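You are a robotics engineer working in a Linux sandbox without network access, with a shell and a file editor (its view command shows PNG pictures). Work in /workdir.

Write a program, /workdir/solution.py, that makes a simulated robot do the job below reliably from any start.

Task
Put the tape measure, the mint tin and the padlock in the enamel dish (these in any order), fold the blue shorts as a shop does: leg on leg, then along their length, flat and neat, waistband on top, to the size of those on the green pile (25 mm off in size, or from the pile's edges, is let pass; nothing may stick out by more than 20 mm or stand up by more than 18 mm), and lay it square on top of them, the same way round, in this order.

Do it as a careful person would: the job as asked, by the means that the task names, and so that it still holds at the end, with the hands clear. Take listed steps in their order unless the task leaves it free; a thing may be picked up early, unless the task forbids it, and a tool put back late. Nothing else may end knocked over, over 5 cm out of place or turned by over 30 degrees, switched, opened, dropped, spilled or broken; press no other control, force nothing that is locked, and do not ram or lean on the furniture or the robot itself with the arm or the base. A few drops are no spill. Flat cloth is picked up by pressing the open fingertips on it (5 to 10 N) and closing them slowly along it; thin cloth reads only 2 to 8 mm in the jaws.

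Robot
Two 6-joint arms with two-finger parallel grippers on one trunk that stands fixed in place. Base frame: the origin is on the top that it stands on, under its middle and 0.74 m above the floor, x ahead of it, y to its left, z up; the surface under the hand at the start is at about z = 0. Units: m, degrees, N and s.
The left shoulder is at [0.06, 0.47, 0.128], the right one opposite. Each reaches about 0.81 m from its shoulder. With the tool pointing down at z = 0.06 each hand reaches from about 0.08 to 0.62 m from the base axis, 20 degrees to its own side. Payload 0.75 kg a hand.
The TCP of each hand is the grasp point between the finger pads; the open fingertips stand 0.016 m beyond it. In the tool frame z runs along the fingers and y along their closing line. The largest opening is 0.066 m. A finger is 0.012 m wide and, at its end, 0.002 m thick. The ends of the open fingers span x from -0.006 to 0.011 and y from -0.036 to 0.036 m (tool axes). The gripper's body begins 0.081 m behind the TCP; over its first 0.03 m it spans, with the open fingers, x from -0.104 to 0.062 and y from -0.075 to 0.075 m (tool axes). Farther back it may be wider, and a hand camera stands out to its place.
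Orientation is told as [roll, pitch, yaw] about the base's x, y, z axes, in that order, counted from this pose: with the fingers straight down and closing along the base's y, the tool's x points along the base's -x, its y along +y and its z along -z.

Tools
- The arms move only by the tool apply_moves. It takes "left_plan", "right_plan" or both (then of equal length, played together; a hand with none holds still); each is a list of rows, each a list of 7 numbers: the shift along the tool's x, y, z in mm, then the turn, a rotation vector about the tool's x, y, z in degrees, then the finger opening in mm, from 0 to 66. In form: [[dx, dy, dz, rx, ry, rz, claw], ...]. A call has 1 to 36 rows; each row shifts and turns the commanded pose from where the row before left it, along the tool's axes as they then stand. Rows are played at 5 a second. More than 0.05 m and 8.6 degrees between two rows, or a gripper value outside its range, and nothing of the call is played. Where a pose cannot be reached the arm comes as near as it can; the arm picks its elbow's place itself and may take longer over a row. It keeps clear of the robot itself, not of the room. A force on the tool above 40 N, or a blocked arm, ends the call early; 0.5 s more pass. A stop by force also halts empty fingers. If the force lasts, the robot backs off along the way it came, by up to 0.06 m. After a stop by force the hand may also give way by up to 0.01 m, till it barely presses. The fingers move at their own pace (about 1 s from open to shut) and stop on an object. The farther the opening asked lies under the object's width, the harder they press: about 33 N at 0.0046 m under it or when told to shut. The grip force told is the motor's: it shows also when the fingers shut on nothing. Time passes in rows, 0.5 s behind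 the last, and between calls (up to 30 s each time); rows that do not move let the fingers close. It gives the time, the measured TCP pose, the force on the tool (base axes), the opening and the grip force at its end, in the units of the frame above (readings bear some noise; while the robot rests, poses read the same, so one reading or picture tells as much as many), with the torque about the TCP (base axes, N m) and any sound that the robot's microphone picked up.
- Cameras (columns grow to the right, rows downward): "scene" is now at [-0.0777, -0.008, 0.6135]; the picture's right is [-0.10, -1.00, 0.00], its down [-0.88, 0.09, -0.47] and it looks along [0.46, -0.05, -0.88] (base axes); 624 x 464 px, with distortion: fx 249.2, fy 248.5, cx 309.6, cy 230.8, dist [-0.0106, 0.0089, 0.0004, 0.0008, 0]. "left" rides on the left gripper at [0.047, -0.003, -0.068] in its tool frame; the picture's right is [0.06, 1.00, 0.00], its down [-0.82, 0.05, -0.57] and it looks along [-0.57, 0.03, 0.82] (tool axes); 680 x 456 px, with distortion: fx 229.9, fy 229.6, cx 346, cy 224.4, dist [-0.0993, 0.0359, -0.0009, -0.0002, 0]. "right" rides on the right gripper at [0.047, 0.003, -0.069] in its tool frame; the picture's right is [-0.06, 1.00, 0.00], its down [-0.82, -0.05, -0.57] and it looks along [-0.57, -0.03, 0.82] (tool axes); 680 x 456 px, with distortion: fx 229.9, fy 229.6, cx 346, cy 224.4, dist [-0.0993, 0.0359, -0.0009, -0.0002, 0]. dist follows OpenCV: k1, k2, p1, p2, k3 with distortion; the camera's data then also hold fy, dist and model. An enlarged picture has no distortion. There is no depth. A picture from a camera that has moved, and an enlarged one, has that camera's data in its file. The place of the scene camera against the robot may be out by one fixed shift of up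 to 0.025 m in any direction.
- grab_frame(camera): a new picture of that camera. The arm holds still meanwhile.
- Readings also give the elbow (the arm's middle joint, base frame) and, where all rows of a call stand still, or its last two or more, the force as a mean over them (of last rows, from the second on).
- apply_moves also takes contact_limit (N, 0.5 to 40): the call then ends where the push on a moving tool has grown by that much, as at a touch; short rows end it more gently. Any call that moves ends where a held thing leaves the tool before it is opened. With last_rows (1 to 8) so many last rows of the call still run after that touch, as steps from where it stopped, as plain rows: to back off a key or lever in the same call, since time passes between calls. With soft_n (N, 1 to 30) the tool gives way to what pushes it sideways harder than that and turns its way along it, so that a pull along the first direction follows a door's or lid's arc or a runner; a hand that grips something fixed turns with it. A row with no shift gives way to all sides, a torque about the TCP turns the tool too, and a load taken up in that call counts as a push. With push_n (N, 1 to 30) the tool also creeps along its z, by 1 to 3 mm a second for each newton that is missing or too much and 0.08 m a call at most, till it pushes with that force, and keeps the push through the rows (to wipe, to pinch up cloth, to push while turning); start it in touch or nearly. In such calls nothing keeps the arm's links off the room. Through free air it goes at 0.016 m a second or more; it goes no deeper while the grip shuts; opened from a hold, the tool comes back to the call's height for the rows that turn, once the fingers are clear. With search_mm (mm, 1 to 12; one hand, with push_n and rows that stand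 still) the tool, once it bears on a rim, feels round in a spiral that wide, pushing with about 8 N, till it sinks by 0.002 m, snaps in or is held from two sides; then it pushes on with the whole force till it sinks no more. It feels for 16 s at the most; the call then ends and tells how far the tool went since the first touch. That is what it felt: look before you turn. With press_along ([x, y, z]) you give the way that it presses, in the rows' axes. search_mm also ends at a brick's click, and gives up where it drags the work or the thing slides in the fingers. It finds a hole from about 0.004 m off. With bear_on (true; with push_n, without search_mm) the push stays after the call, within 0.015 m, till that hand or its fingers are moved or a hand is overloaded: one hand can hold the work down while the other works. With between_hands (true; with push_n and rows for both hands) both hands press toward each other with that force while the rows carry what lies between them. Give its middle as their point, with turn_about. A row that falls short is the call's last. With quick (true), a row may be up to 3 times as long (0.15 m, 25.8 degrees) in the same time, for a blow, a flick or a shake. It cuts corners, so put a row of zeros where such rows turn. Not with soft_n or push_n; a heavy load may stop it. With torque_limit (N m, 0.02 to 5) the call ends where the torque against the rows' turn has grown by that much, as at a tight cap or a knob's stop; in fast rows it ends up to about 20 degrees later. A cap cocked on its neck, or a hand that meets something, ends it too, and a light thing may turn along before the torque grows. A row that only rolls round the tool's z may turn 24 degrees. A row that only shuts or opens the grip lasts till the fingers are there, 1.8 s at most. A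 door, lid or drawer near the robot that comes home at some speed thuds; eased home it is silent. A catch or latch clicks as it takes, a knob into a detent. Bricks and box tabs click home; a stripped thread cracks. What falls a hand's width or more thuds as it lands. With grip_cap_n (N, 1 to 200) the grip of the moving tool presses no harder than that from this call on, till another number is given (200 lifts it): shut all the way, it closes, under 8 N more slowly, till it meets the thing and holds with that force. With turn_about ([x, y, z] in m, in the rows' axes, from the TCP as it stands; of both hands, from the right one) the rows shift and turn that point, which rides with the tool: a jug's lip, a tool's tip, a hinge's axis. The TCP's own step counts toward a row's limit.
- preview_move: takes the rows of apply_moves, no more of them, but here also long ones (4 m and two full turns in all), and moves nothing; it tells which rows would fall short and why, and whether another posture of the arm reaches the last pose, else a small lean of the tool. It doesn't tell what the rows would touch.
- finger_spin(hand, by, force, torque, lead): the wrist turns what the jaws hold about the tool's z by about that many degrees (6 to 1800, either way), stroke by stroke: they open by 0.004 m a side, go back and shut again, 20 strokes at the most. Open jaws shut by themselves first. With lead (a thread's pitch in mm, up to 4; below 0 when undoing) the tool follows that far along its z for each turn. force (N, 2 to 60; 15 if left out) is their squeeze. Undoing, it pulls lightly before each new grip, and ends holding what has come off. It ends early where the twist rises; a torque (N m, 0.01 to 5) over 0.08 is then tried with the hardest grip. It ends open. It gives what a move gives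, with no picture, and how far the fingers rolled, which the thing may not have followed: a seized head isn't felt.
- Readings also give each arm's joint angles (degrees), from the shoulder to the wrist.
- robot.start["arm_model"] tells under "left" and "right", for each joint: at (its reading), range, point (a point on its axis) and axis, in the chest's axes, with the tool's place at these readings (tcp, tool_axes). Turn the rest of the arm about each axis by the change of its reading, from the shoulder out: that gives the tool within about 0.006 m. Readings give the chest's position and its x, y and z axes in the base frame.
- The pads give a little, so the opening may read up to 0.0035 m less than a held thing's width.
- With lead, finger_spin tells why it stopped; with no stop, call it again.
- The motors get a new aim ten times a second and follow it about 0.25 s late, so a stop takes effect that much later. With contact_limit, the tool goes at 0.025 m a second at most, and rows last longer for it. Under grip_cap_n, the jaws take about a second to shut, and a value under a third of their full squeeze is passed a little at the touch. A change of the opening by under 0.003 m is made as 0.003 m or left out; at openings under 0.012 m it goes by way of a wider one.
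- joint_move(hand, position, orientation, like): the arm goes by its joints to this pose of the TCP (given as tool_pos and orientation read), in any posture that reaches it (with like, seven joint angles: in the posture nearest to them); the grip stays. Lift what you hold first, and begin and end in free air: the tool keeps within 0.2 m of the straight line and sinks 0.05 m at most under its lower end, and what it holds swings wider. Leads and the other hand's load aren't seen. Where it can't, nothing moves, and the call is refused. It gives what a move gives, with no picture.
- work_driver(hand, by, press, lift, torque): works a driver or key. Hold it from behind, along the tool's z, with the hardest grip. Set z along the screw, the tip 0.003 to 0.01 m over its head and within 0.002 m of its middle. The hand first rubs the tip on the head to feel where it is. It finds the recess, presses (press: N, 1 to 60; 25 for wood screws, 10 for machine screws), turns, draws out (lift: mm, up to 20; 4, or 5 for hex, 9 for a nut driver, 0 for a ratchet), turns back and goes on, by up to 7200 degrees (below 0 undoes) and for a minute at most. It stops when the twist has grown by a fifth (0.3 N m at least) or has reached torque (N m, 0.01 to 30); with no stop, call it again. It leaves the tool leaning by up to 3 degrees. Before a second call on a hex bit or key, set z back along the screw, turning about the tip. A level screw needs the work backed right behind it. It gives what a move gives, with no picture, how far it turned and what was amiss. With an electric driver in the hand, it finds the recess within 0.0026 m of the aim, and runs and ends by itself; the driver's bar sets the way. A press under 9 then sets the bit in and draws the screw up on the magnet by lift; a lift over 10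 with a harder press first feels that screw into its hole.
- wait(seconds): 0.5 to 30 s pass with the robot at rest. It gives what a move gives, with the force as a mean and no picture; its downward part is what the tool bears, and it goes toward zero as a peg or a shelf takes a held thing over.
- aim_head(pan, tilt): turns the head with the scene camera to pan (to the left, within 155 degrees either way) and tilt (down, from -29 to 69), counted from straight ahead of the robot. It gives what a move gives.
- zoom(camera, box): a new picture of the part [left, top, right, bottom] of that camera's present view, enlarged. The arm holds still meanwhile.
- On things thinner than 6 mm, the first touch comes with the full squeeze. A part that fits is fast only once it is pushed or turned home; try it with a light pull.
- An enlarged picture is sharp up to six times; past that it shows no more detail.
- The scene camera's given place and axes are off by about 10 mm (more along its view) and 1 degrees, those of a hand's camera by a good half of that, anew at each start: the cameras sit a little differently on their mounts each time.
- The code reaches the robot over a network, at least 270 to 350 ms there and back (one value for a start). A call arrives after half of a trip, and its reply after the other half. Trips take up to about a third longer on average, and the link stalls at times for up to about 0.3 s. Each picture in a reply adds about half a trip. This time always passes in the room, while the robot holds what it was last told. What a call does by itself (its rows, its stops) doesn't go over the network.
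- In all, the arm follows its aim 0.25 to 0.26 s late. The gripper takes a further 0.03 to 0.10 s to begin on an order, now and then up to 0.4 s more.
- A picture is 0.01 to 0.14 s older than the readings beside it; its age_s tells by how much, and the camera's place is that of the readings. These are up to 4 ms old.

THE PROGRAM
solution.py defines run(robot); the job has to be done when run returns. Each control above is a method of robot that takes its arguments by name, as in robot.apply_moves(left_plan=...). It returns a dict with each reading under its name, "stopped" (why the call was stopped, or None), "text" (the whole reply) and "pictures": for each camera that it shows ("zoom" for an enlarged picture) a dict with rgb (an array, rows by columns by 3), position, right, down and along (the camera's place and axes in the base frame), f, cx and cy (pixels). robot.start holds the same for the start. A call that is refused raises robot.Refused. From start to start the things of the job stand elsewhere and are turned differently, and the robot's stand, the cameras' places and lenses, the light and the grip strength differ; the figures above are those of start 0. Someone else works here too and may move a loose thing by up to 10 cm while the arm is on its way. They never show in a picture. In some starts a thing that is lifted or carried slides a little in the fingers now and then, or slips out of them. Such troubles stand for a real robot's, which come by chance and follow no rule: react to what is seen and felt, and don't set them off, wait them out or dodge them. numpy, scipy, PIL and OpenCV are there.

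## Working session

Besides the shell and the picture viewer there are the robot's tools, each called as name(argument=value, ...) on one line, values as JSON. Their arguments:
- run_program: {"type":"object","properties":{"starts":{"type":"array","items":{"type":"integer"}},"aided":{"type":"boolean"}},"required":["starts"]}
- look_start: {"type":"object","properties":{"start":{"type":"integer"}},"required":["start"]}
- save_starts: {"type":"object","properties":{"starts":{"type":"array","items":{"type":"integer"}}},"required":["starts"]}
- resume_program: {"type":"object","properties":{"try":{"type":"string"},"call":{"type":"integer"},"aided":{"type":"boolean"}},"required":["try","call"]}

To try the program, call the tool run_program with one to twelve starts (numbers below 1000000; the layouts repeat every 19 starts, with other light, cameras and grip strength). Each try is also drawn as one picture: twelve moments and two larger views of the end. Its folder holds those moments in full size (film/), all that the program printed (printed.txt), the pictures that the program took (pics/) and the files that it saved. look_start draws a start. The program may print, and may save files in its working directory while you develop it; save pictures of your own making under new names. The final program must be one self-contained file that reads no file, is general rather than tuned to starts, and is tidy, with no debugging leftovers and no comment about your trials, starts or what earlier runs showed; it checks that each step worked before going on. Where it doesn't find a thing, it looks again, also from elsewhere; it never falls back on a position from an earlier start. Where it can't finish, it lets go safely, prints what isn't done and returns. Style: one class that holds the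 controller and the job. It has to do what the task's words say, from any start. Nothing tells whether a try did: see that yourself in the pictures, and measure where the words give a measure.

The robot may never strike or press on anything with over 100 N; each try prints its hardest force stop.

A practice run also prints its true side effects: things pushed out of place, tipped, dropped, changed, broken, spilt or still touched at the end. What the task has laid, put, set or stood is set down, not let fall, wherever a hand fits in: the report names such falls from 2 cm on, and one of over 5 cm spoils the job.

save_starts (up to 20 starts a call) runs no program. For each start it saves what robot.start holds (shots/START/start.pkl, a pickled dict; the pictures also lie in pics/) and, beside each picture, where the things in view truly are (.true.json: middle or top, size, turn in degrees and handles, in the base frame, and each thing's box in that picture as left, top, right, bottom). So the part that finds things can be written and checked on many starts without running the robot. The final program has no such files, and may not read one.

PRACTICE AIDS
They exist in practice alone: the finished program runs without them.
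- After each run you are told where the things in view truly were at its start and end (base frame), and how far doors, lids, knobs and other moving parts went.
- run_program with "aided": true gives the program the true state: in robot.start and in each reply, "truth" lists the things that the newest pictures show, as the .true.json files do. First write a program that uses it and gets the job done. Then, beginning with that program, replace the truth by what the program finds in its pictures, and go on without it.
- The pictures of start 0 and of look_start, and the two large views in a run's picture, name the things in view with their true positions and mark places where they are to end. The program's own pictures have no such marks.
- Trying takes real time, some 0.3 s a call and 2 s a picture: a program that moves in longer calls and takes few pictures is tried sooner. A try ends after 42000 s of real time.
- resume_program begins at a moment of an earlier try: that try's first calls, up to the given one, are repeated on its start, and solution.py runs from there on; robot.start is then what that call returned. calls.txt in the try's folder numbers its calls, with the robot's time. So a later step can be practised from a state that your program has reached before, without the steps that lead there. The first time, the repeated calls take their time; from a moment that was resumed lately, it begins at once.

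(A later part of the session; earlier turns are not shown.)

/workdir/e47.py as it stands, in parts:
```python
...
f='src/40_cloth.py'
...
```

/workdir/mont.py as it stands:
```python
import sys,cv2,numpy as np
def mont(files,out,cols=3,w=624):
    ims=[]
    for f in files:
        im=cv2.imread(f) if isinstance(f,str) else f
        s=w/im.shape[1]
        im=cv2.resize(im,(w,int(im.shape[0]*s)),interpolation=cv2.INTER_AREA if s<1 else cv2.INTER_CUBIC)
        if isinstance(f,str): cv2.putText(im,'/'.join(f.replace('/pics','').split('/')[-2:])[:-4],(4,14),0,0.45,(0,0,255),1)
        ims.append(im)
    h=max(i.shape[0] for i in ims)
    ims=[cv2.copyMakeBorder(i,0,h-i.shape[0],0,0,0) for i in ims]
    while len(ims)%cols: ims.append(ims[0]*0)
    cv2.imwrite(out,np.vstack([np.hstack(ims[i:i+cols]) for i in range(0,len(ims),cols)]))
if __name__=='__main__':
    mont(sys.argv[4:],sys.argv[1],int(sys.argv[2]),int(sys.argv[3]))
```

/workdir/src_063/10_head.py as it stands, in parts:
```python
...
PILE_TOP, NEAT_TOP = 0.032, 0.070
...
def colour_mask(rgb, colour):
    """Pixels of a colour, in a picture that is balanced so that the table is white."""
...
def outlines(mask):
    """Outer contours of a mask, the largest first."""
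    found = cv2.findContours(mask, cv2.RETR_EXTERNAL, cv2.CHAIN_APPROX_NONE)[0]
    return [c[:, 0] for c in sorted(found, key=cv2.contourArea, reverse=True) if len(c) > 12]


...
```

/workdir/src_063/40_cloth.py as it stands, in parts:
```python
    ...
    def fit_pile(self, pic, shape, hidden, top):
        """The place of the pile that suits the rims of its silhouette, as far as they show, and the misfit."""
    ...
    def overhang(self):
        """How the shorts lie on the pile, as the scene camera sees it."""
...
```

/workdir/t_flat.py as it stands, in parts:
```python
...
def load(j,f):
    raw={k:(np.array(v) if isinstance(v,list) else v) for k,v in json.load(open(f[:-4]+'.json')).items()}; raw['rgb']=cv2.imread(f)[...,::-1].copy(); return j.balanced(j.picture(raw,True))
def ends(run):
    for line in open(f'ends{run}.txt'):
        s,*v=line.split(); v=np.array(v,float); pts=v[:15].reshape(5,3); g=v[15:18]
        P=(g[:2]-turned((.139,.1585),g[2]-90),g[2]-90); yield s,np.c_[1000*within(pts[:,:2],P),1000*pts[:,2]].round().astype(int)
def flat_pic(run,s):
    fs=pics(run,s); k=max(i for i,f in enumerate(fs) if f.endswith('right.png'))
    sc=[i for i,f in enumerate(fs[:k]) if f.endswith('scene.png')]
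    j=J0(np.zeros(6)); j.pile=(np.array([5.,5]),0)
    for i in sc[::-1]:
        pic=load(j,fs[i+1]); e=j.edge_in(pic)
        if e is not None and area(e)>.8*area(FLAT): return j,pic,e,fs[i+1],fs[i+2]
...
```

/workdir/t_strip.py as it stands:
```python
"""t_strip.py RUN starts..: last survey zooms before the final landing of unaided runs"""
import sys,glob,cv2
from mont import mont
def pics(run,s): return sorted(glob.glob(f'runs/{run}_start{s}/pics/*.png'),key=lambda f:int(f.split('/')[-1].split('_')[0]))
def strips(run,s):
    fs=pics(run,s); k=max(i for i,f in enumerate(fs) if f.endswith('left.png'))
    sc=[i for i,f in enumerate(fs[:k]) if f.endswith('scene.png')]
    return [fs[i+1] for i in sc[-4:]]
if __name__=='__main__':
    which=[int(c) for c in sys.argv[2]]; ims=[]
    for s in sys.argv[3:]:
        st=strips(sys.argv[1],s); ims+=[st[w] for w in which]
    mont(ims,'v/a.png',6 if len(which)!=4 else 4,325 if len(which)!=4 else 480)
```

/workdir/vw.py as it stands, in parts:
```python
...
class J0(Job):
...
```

View /workdir/v/top063.png

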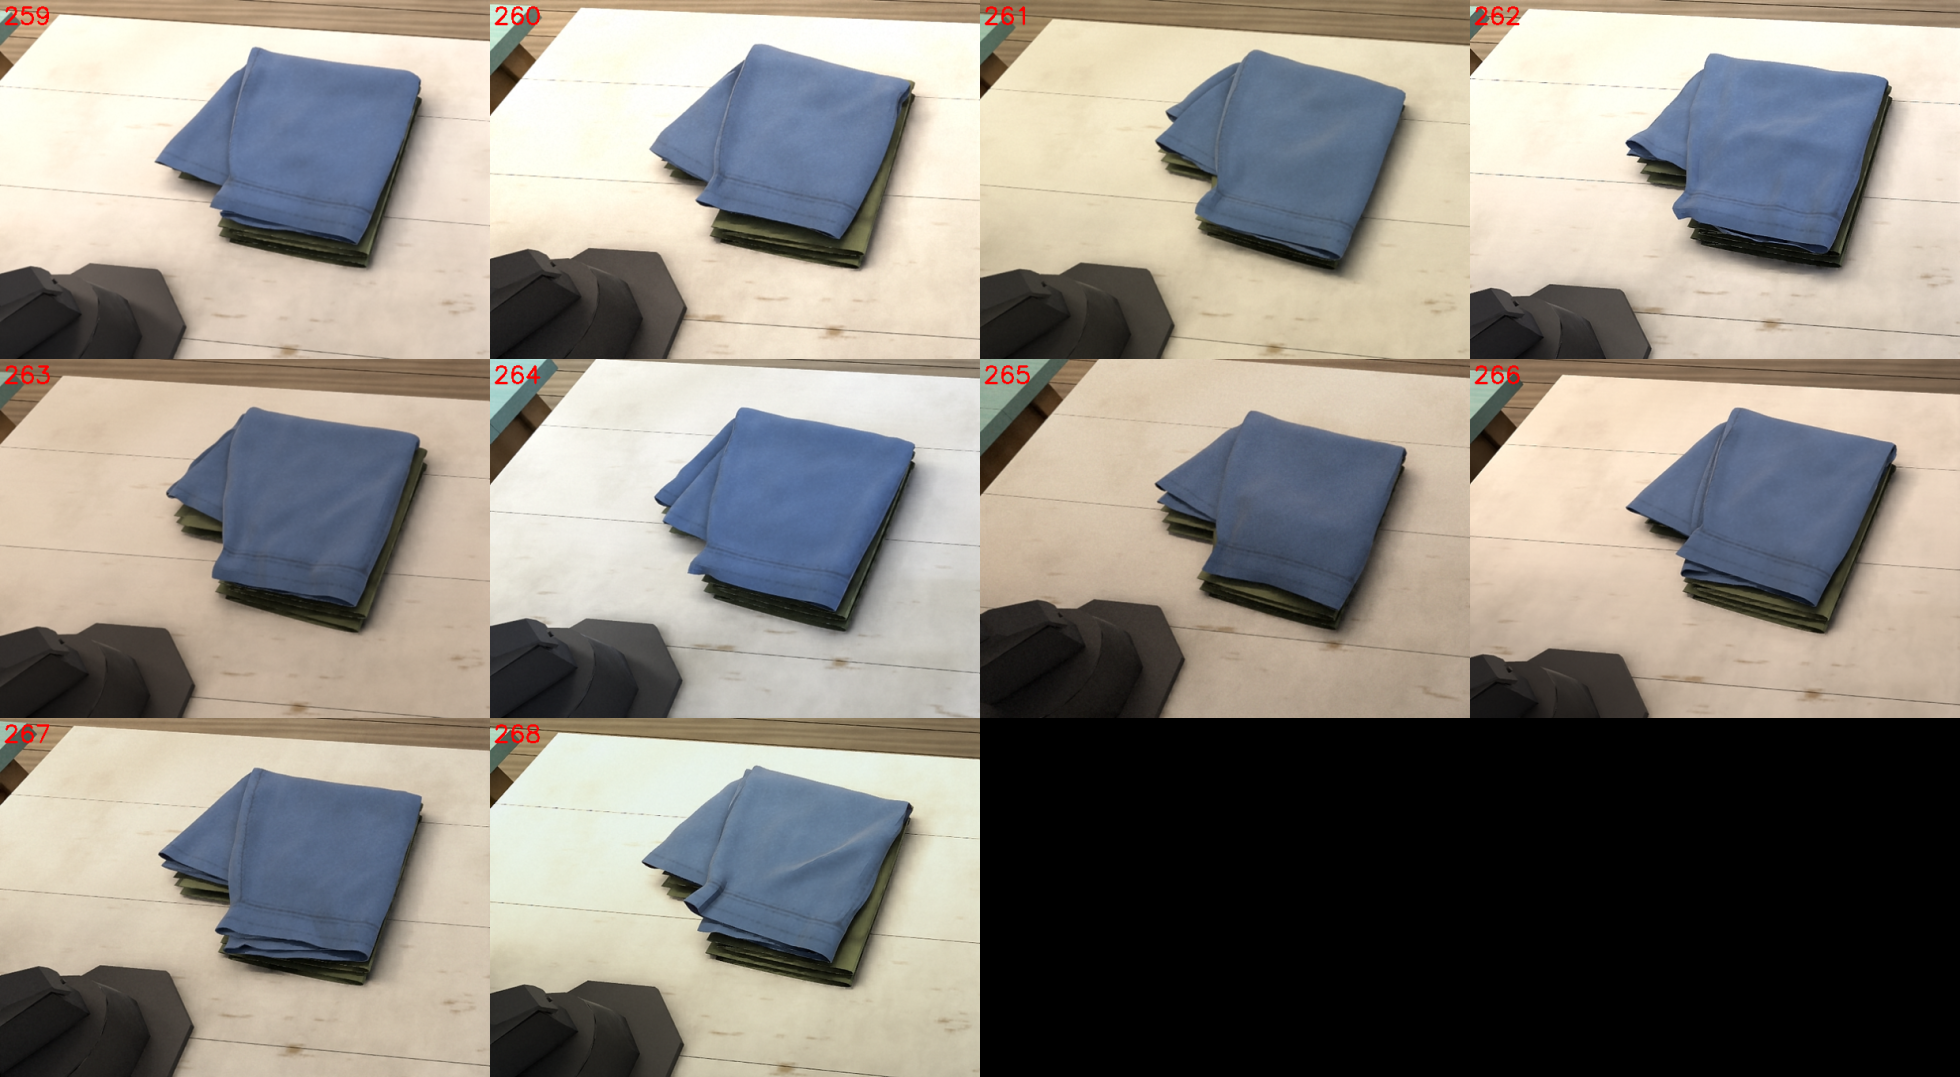

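View /workdir/v/side063.png

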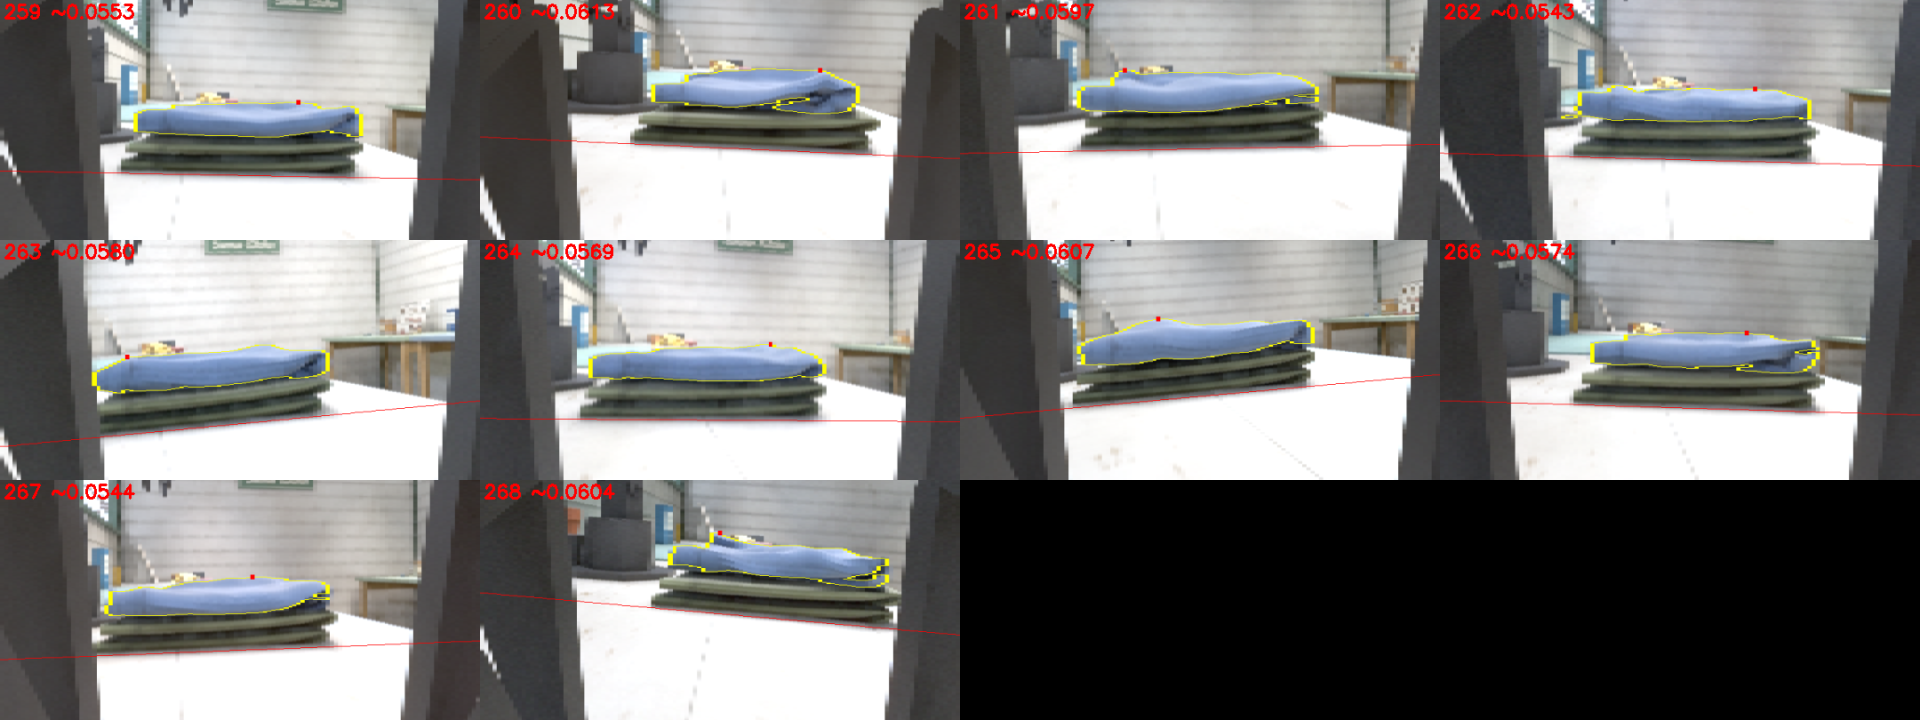

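```bash
cd /workdir; export OMP_NUM_THREADS=1; for s in 259 260 261 262 263 264 265 266 267 268; do echo $s $(ls -l --time-style=+%H:%M runs/063_start$s/film.png runs/063_start$s/printed.txt runs/063_start$s/calls.txt | awk '{print $6}') $(ls -lt --time-style=+%H:%M runs/063_start$s/pics | sed -n '2p;$p' | awk '{print $6}'); done; ls runs/063_start268 runs/063_start268/film
python3 - <<'EOF'
from t_flat import *
ims=[]
for s,o in ends('063'):
    fs=pics('063',s); k=max(i for i,f in enumerate(fs) if f.endswith('right.png')); f=fs[k-3]
    j=J0(np.zeros(6)); pic=load(j,f); j.far_edge=.75; j.pile=(np.array([.2,.2]),-10)
    mask=colour_mask(pic['rgb'],'olive')|colour_mask(pic['rgb'],'blue'); sh=outlines(cv2.morphologyEx(mask,cv2.MORPH_CLOSE,np.ones((7,7))))[0]
    j.pile,mis=j.fit_pile(pic,sh,0*mask,PILE_TOP+.016); j.look=lambda *a:pic; l=j.overhang()
    print(s,{k:round(1000*float(v)) for k,v in l._asdict().items()})
    if s in ('260','261','265','268','264','266'):
        im=cv2.imread(f); cv2.putText(im,s,(4,30),0,1,(0,0,255),2); ims.append(im)
mont(ims,'v/a.png',3,640)
EOF
```

```text
259 00:00 00:00 05:30 00:00 00:00
260 00:00 00:00 05:30 00:00 00:00
261 00:00 00:00 05:37 00:00 00:00
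262 00:00 00:00 06:48 00:00 00:00
263 00:00 00:00 05:30 00:00 00:00
264 00:00 00:00 05:30 00:00 00:00
265 00:00 00:00 05:30 00:00 00:00
266 00:00 00:00 05:30 00:00 00:00
267 00:00 00:00 05:30 00:00 00:00
268 00:00 00:00 05:30 00:00 00:00
runs/063_start268:
calls.txt
film
film.png
pics
printed.txt
solution.py

runs/063_start268/film:
00_0s.png
01_22s.png
02_57s.png
03_78s.png
04_103s.png
05_129s.png
06_171s.png
07_204s.png
08_244s.png
09_277s.png
10_383s.png
11_434s.png
259 {'near': -10, 'right': 1, 'far': 14, 'left': -12, 'hem': 15, 'skew': -5, 'shadow': 45}
260 {'near': -19, 'right': -3, 'far': 24, 'left': 0, 'hem': 13, 'skew': -5, 'shadow': 65}
261 {'near': 1, 'right': 27, 'far': 6, 'left': 6, 'hem': 8, 'skew': 17, 'shadow': 63}
262 {'near': -1, 'right': 1, 'far': -2, 'left': -3, 'hem': -7, 'skew': 4, 'shadow': 57}
263 {'near': 0, 'right': 2, 'far': 9, 'left': 5, 'hem': -6, 'skew': 7, 'shadow': 39}
264 {'near': 3, 'right': 4, 'far': 8, 'left': -2, 'hem': 21, 'skew': -8, 'shadow': 42}
265 {'near': 0, 'right': 15, 'far': 17, 'left': 16, 'hem': -6, 'skew': 7, 'shadow': 58}
266 {'near': -11, 'right': 3, 'far': 18, 'left': -1, 'hem': 7, 'skew': -8, 'shadow': 61}
267 {'near': 8, 'right': 11, 'far': 5, 'left': 8, 'hem': -4, 'skew': 4, 'shadow': 92}
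268 {'near': -9, 'right': 7, 'far': 23, 'left': 10, 'hem': -4, 'skew': -18, 'shadow': 55}
```

View /workdir/runs/063_start268/film.png

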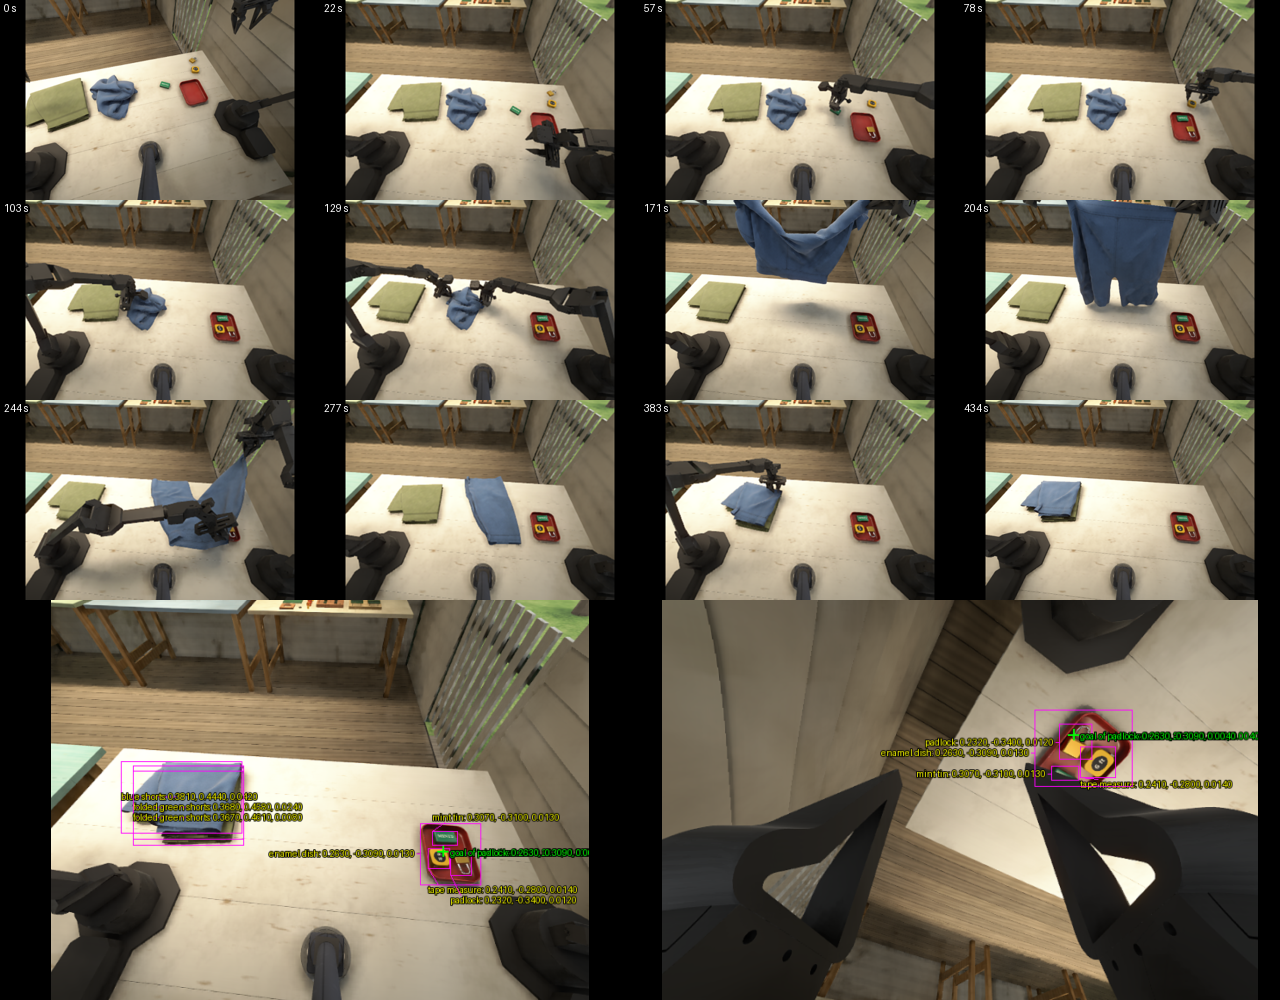

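View /workdir/v/a.png

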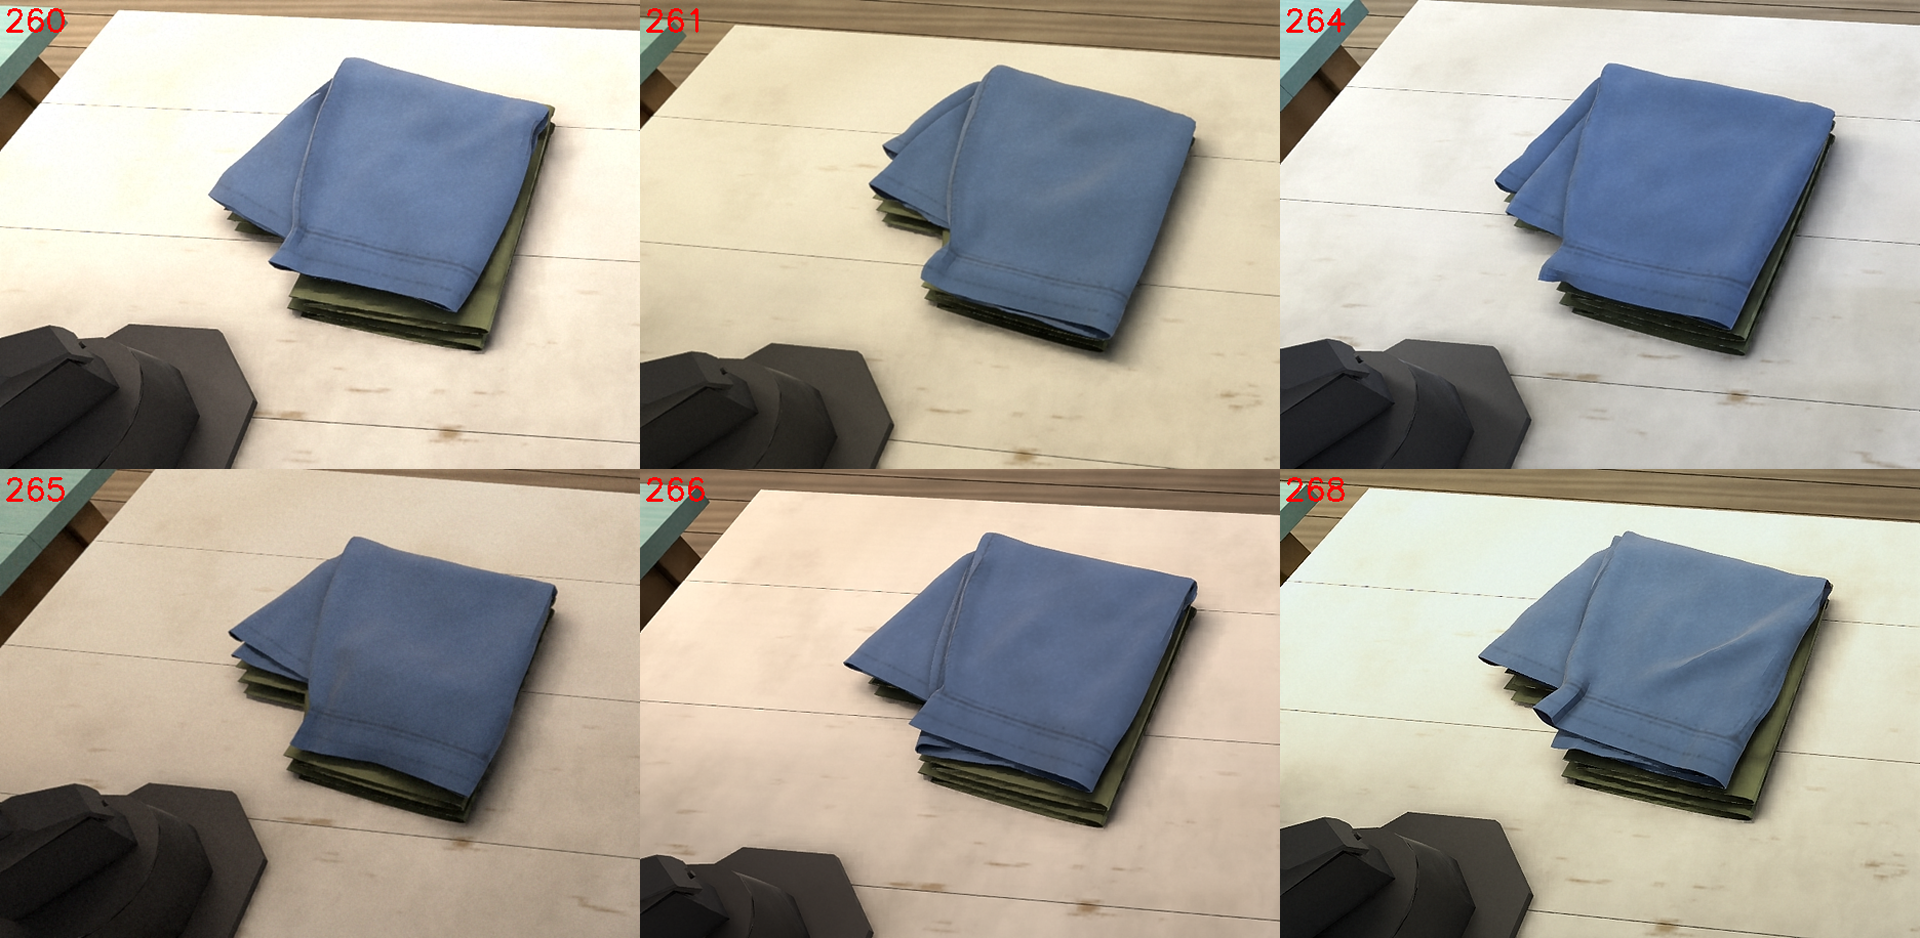

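```bash
cd /workdir; for s in 259 262; do ls -l --time-style=full-iso runs/063_start$s; done; grep -c "" runs/063_start26[1-3]/calls.txt; grep -i -c "slip\|left the" runs/063_start*/calls.txt
```

```text
total 1556
-rw-r--r-- 1 agent agent    4614 1970-01-01 00:00:00.000000000 +0000 calls.txt
drwxr-xr-x 2 agent agent    4096 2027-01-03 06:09:00.868498001 +0000 film
-rw-r--r-- 1 agent agent 1498332 1970-01-01 00:00:00.000000000 +0000 film.png
drwxr-xr-x 2 agent agent    4096 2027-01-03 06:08:37.214158682 +0000 pics
-rw-r--r-- 1 agent agent       0 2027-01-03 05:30:58.985844263 +0000 printed.txt
-rw-r--r-- 1 agent agent   77820 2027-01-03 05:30:58.676380471 +0000 solution.py
total 1536
-rw-r--r-- 1 agent agent   13853 1970-01-01 00:00:00.000000000 +0000 calls.txt
drwxr-xr-x 2 agent agent    4096 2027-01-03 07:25:00.276664643 +0000 film
-rw-r--r-- 1 agent agent 1449002 1970-01-01 00:00:00.000000000 +0000 film.png
drwxr-xr-x 2 agent agent   20480 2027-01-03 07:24:00.186031202 +0000 pics
-rw-r--r-- 1 agent agent     244 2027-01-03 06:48:51.388585372 +0000 printed.txt
-rw-r--r-- 1 agent agent   77820 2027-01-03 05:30:59.273501706 +0000 solution.py
runs/063_start261/calls.txt:218
runs/063_start262/calls.txt:629
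runs/063_start263/calls.txt:310
runs/063_start259/calls.txt:0
runs/063_start260/calls.txt:0
runs/063_start261/calls.txt:0
runs/063_start262/calls.txt:0
runs/063_start263/calls.txt:0
runs/063_start264/calls.txt:0
runs/063_start265/calls.txt:0
runs/063_start266/calls.txt:0
runs/063_start267/calls.txt:0
runs/063_start268/calls.txt:0
```

```bash
cd /workdir; cmp solution.py runs/063_start268/solution.py && echo "solution.py is the file that run 063 tested"; grep -n "^import\|^from\|^class \|^def run" solution.py; echo "-- file access / leftovers:"; grep -n -i "open(\|imread\|imwrite\|pickle\|np\.load\|np\.save\|truth\|debug\|todo" solution.py; echo "-- prints:"; grep -n "print(" solution.py; mkdir -p /tmp/alone && cp solution.py /tmp/alone/ && cd /tmp/alone && python3 -c "import solution; print(solution.run)"
```

```text
solution.py is the file that run 063 tested
2:from collections import namedtuple
3:from itertools import product
5:import cv2
6:import numpy as np
7:from scipy import ndimage
8:from scipy.optimize import least_squares
9:from scipy.spatial import cKDTree
10:from scipy.spatial.transform import Rotation as Rot
90:class Unfinished(Exception):
94:class Setback(Exception):
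245:class Job:
1456:def run(robot):
-- file access / leftovers:
-- prints:
1389:                    print(f"The shorts still seem to be {1000 * excess:.0f} mm out of true on the pile.")
1431:                    print(f"Looking at the shorts again: {setback}.")
1453:            print(f"Not done: {', '.join(steps)} ({problem}).")
<function run at 0x7f13730d63e0>
```

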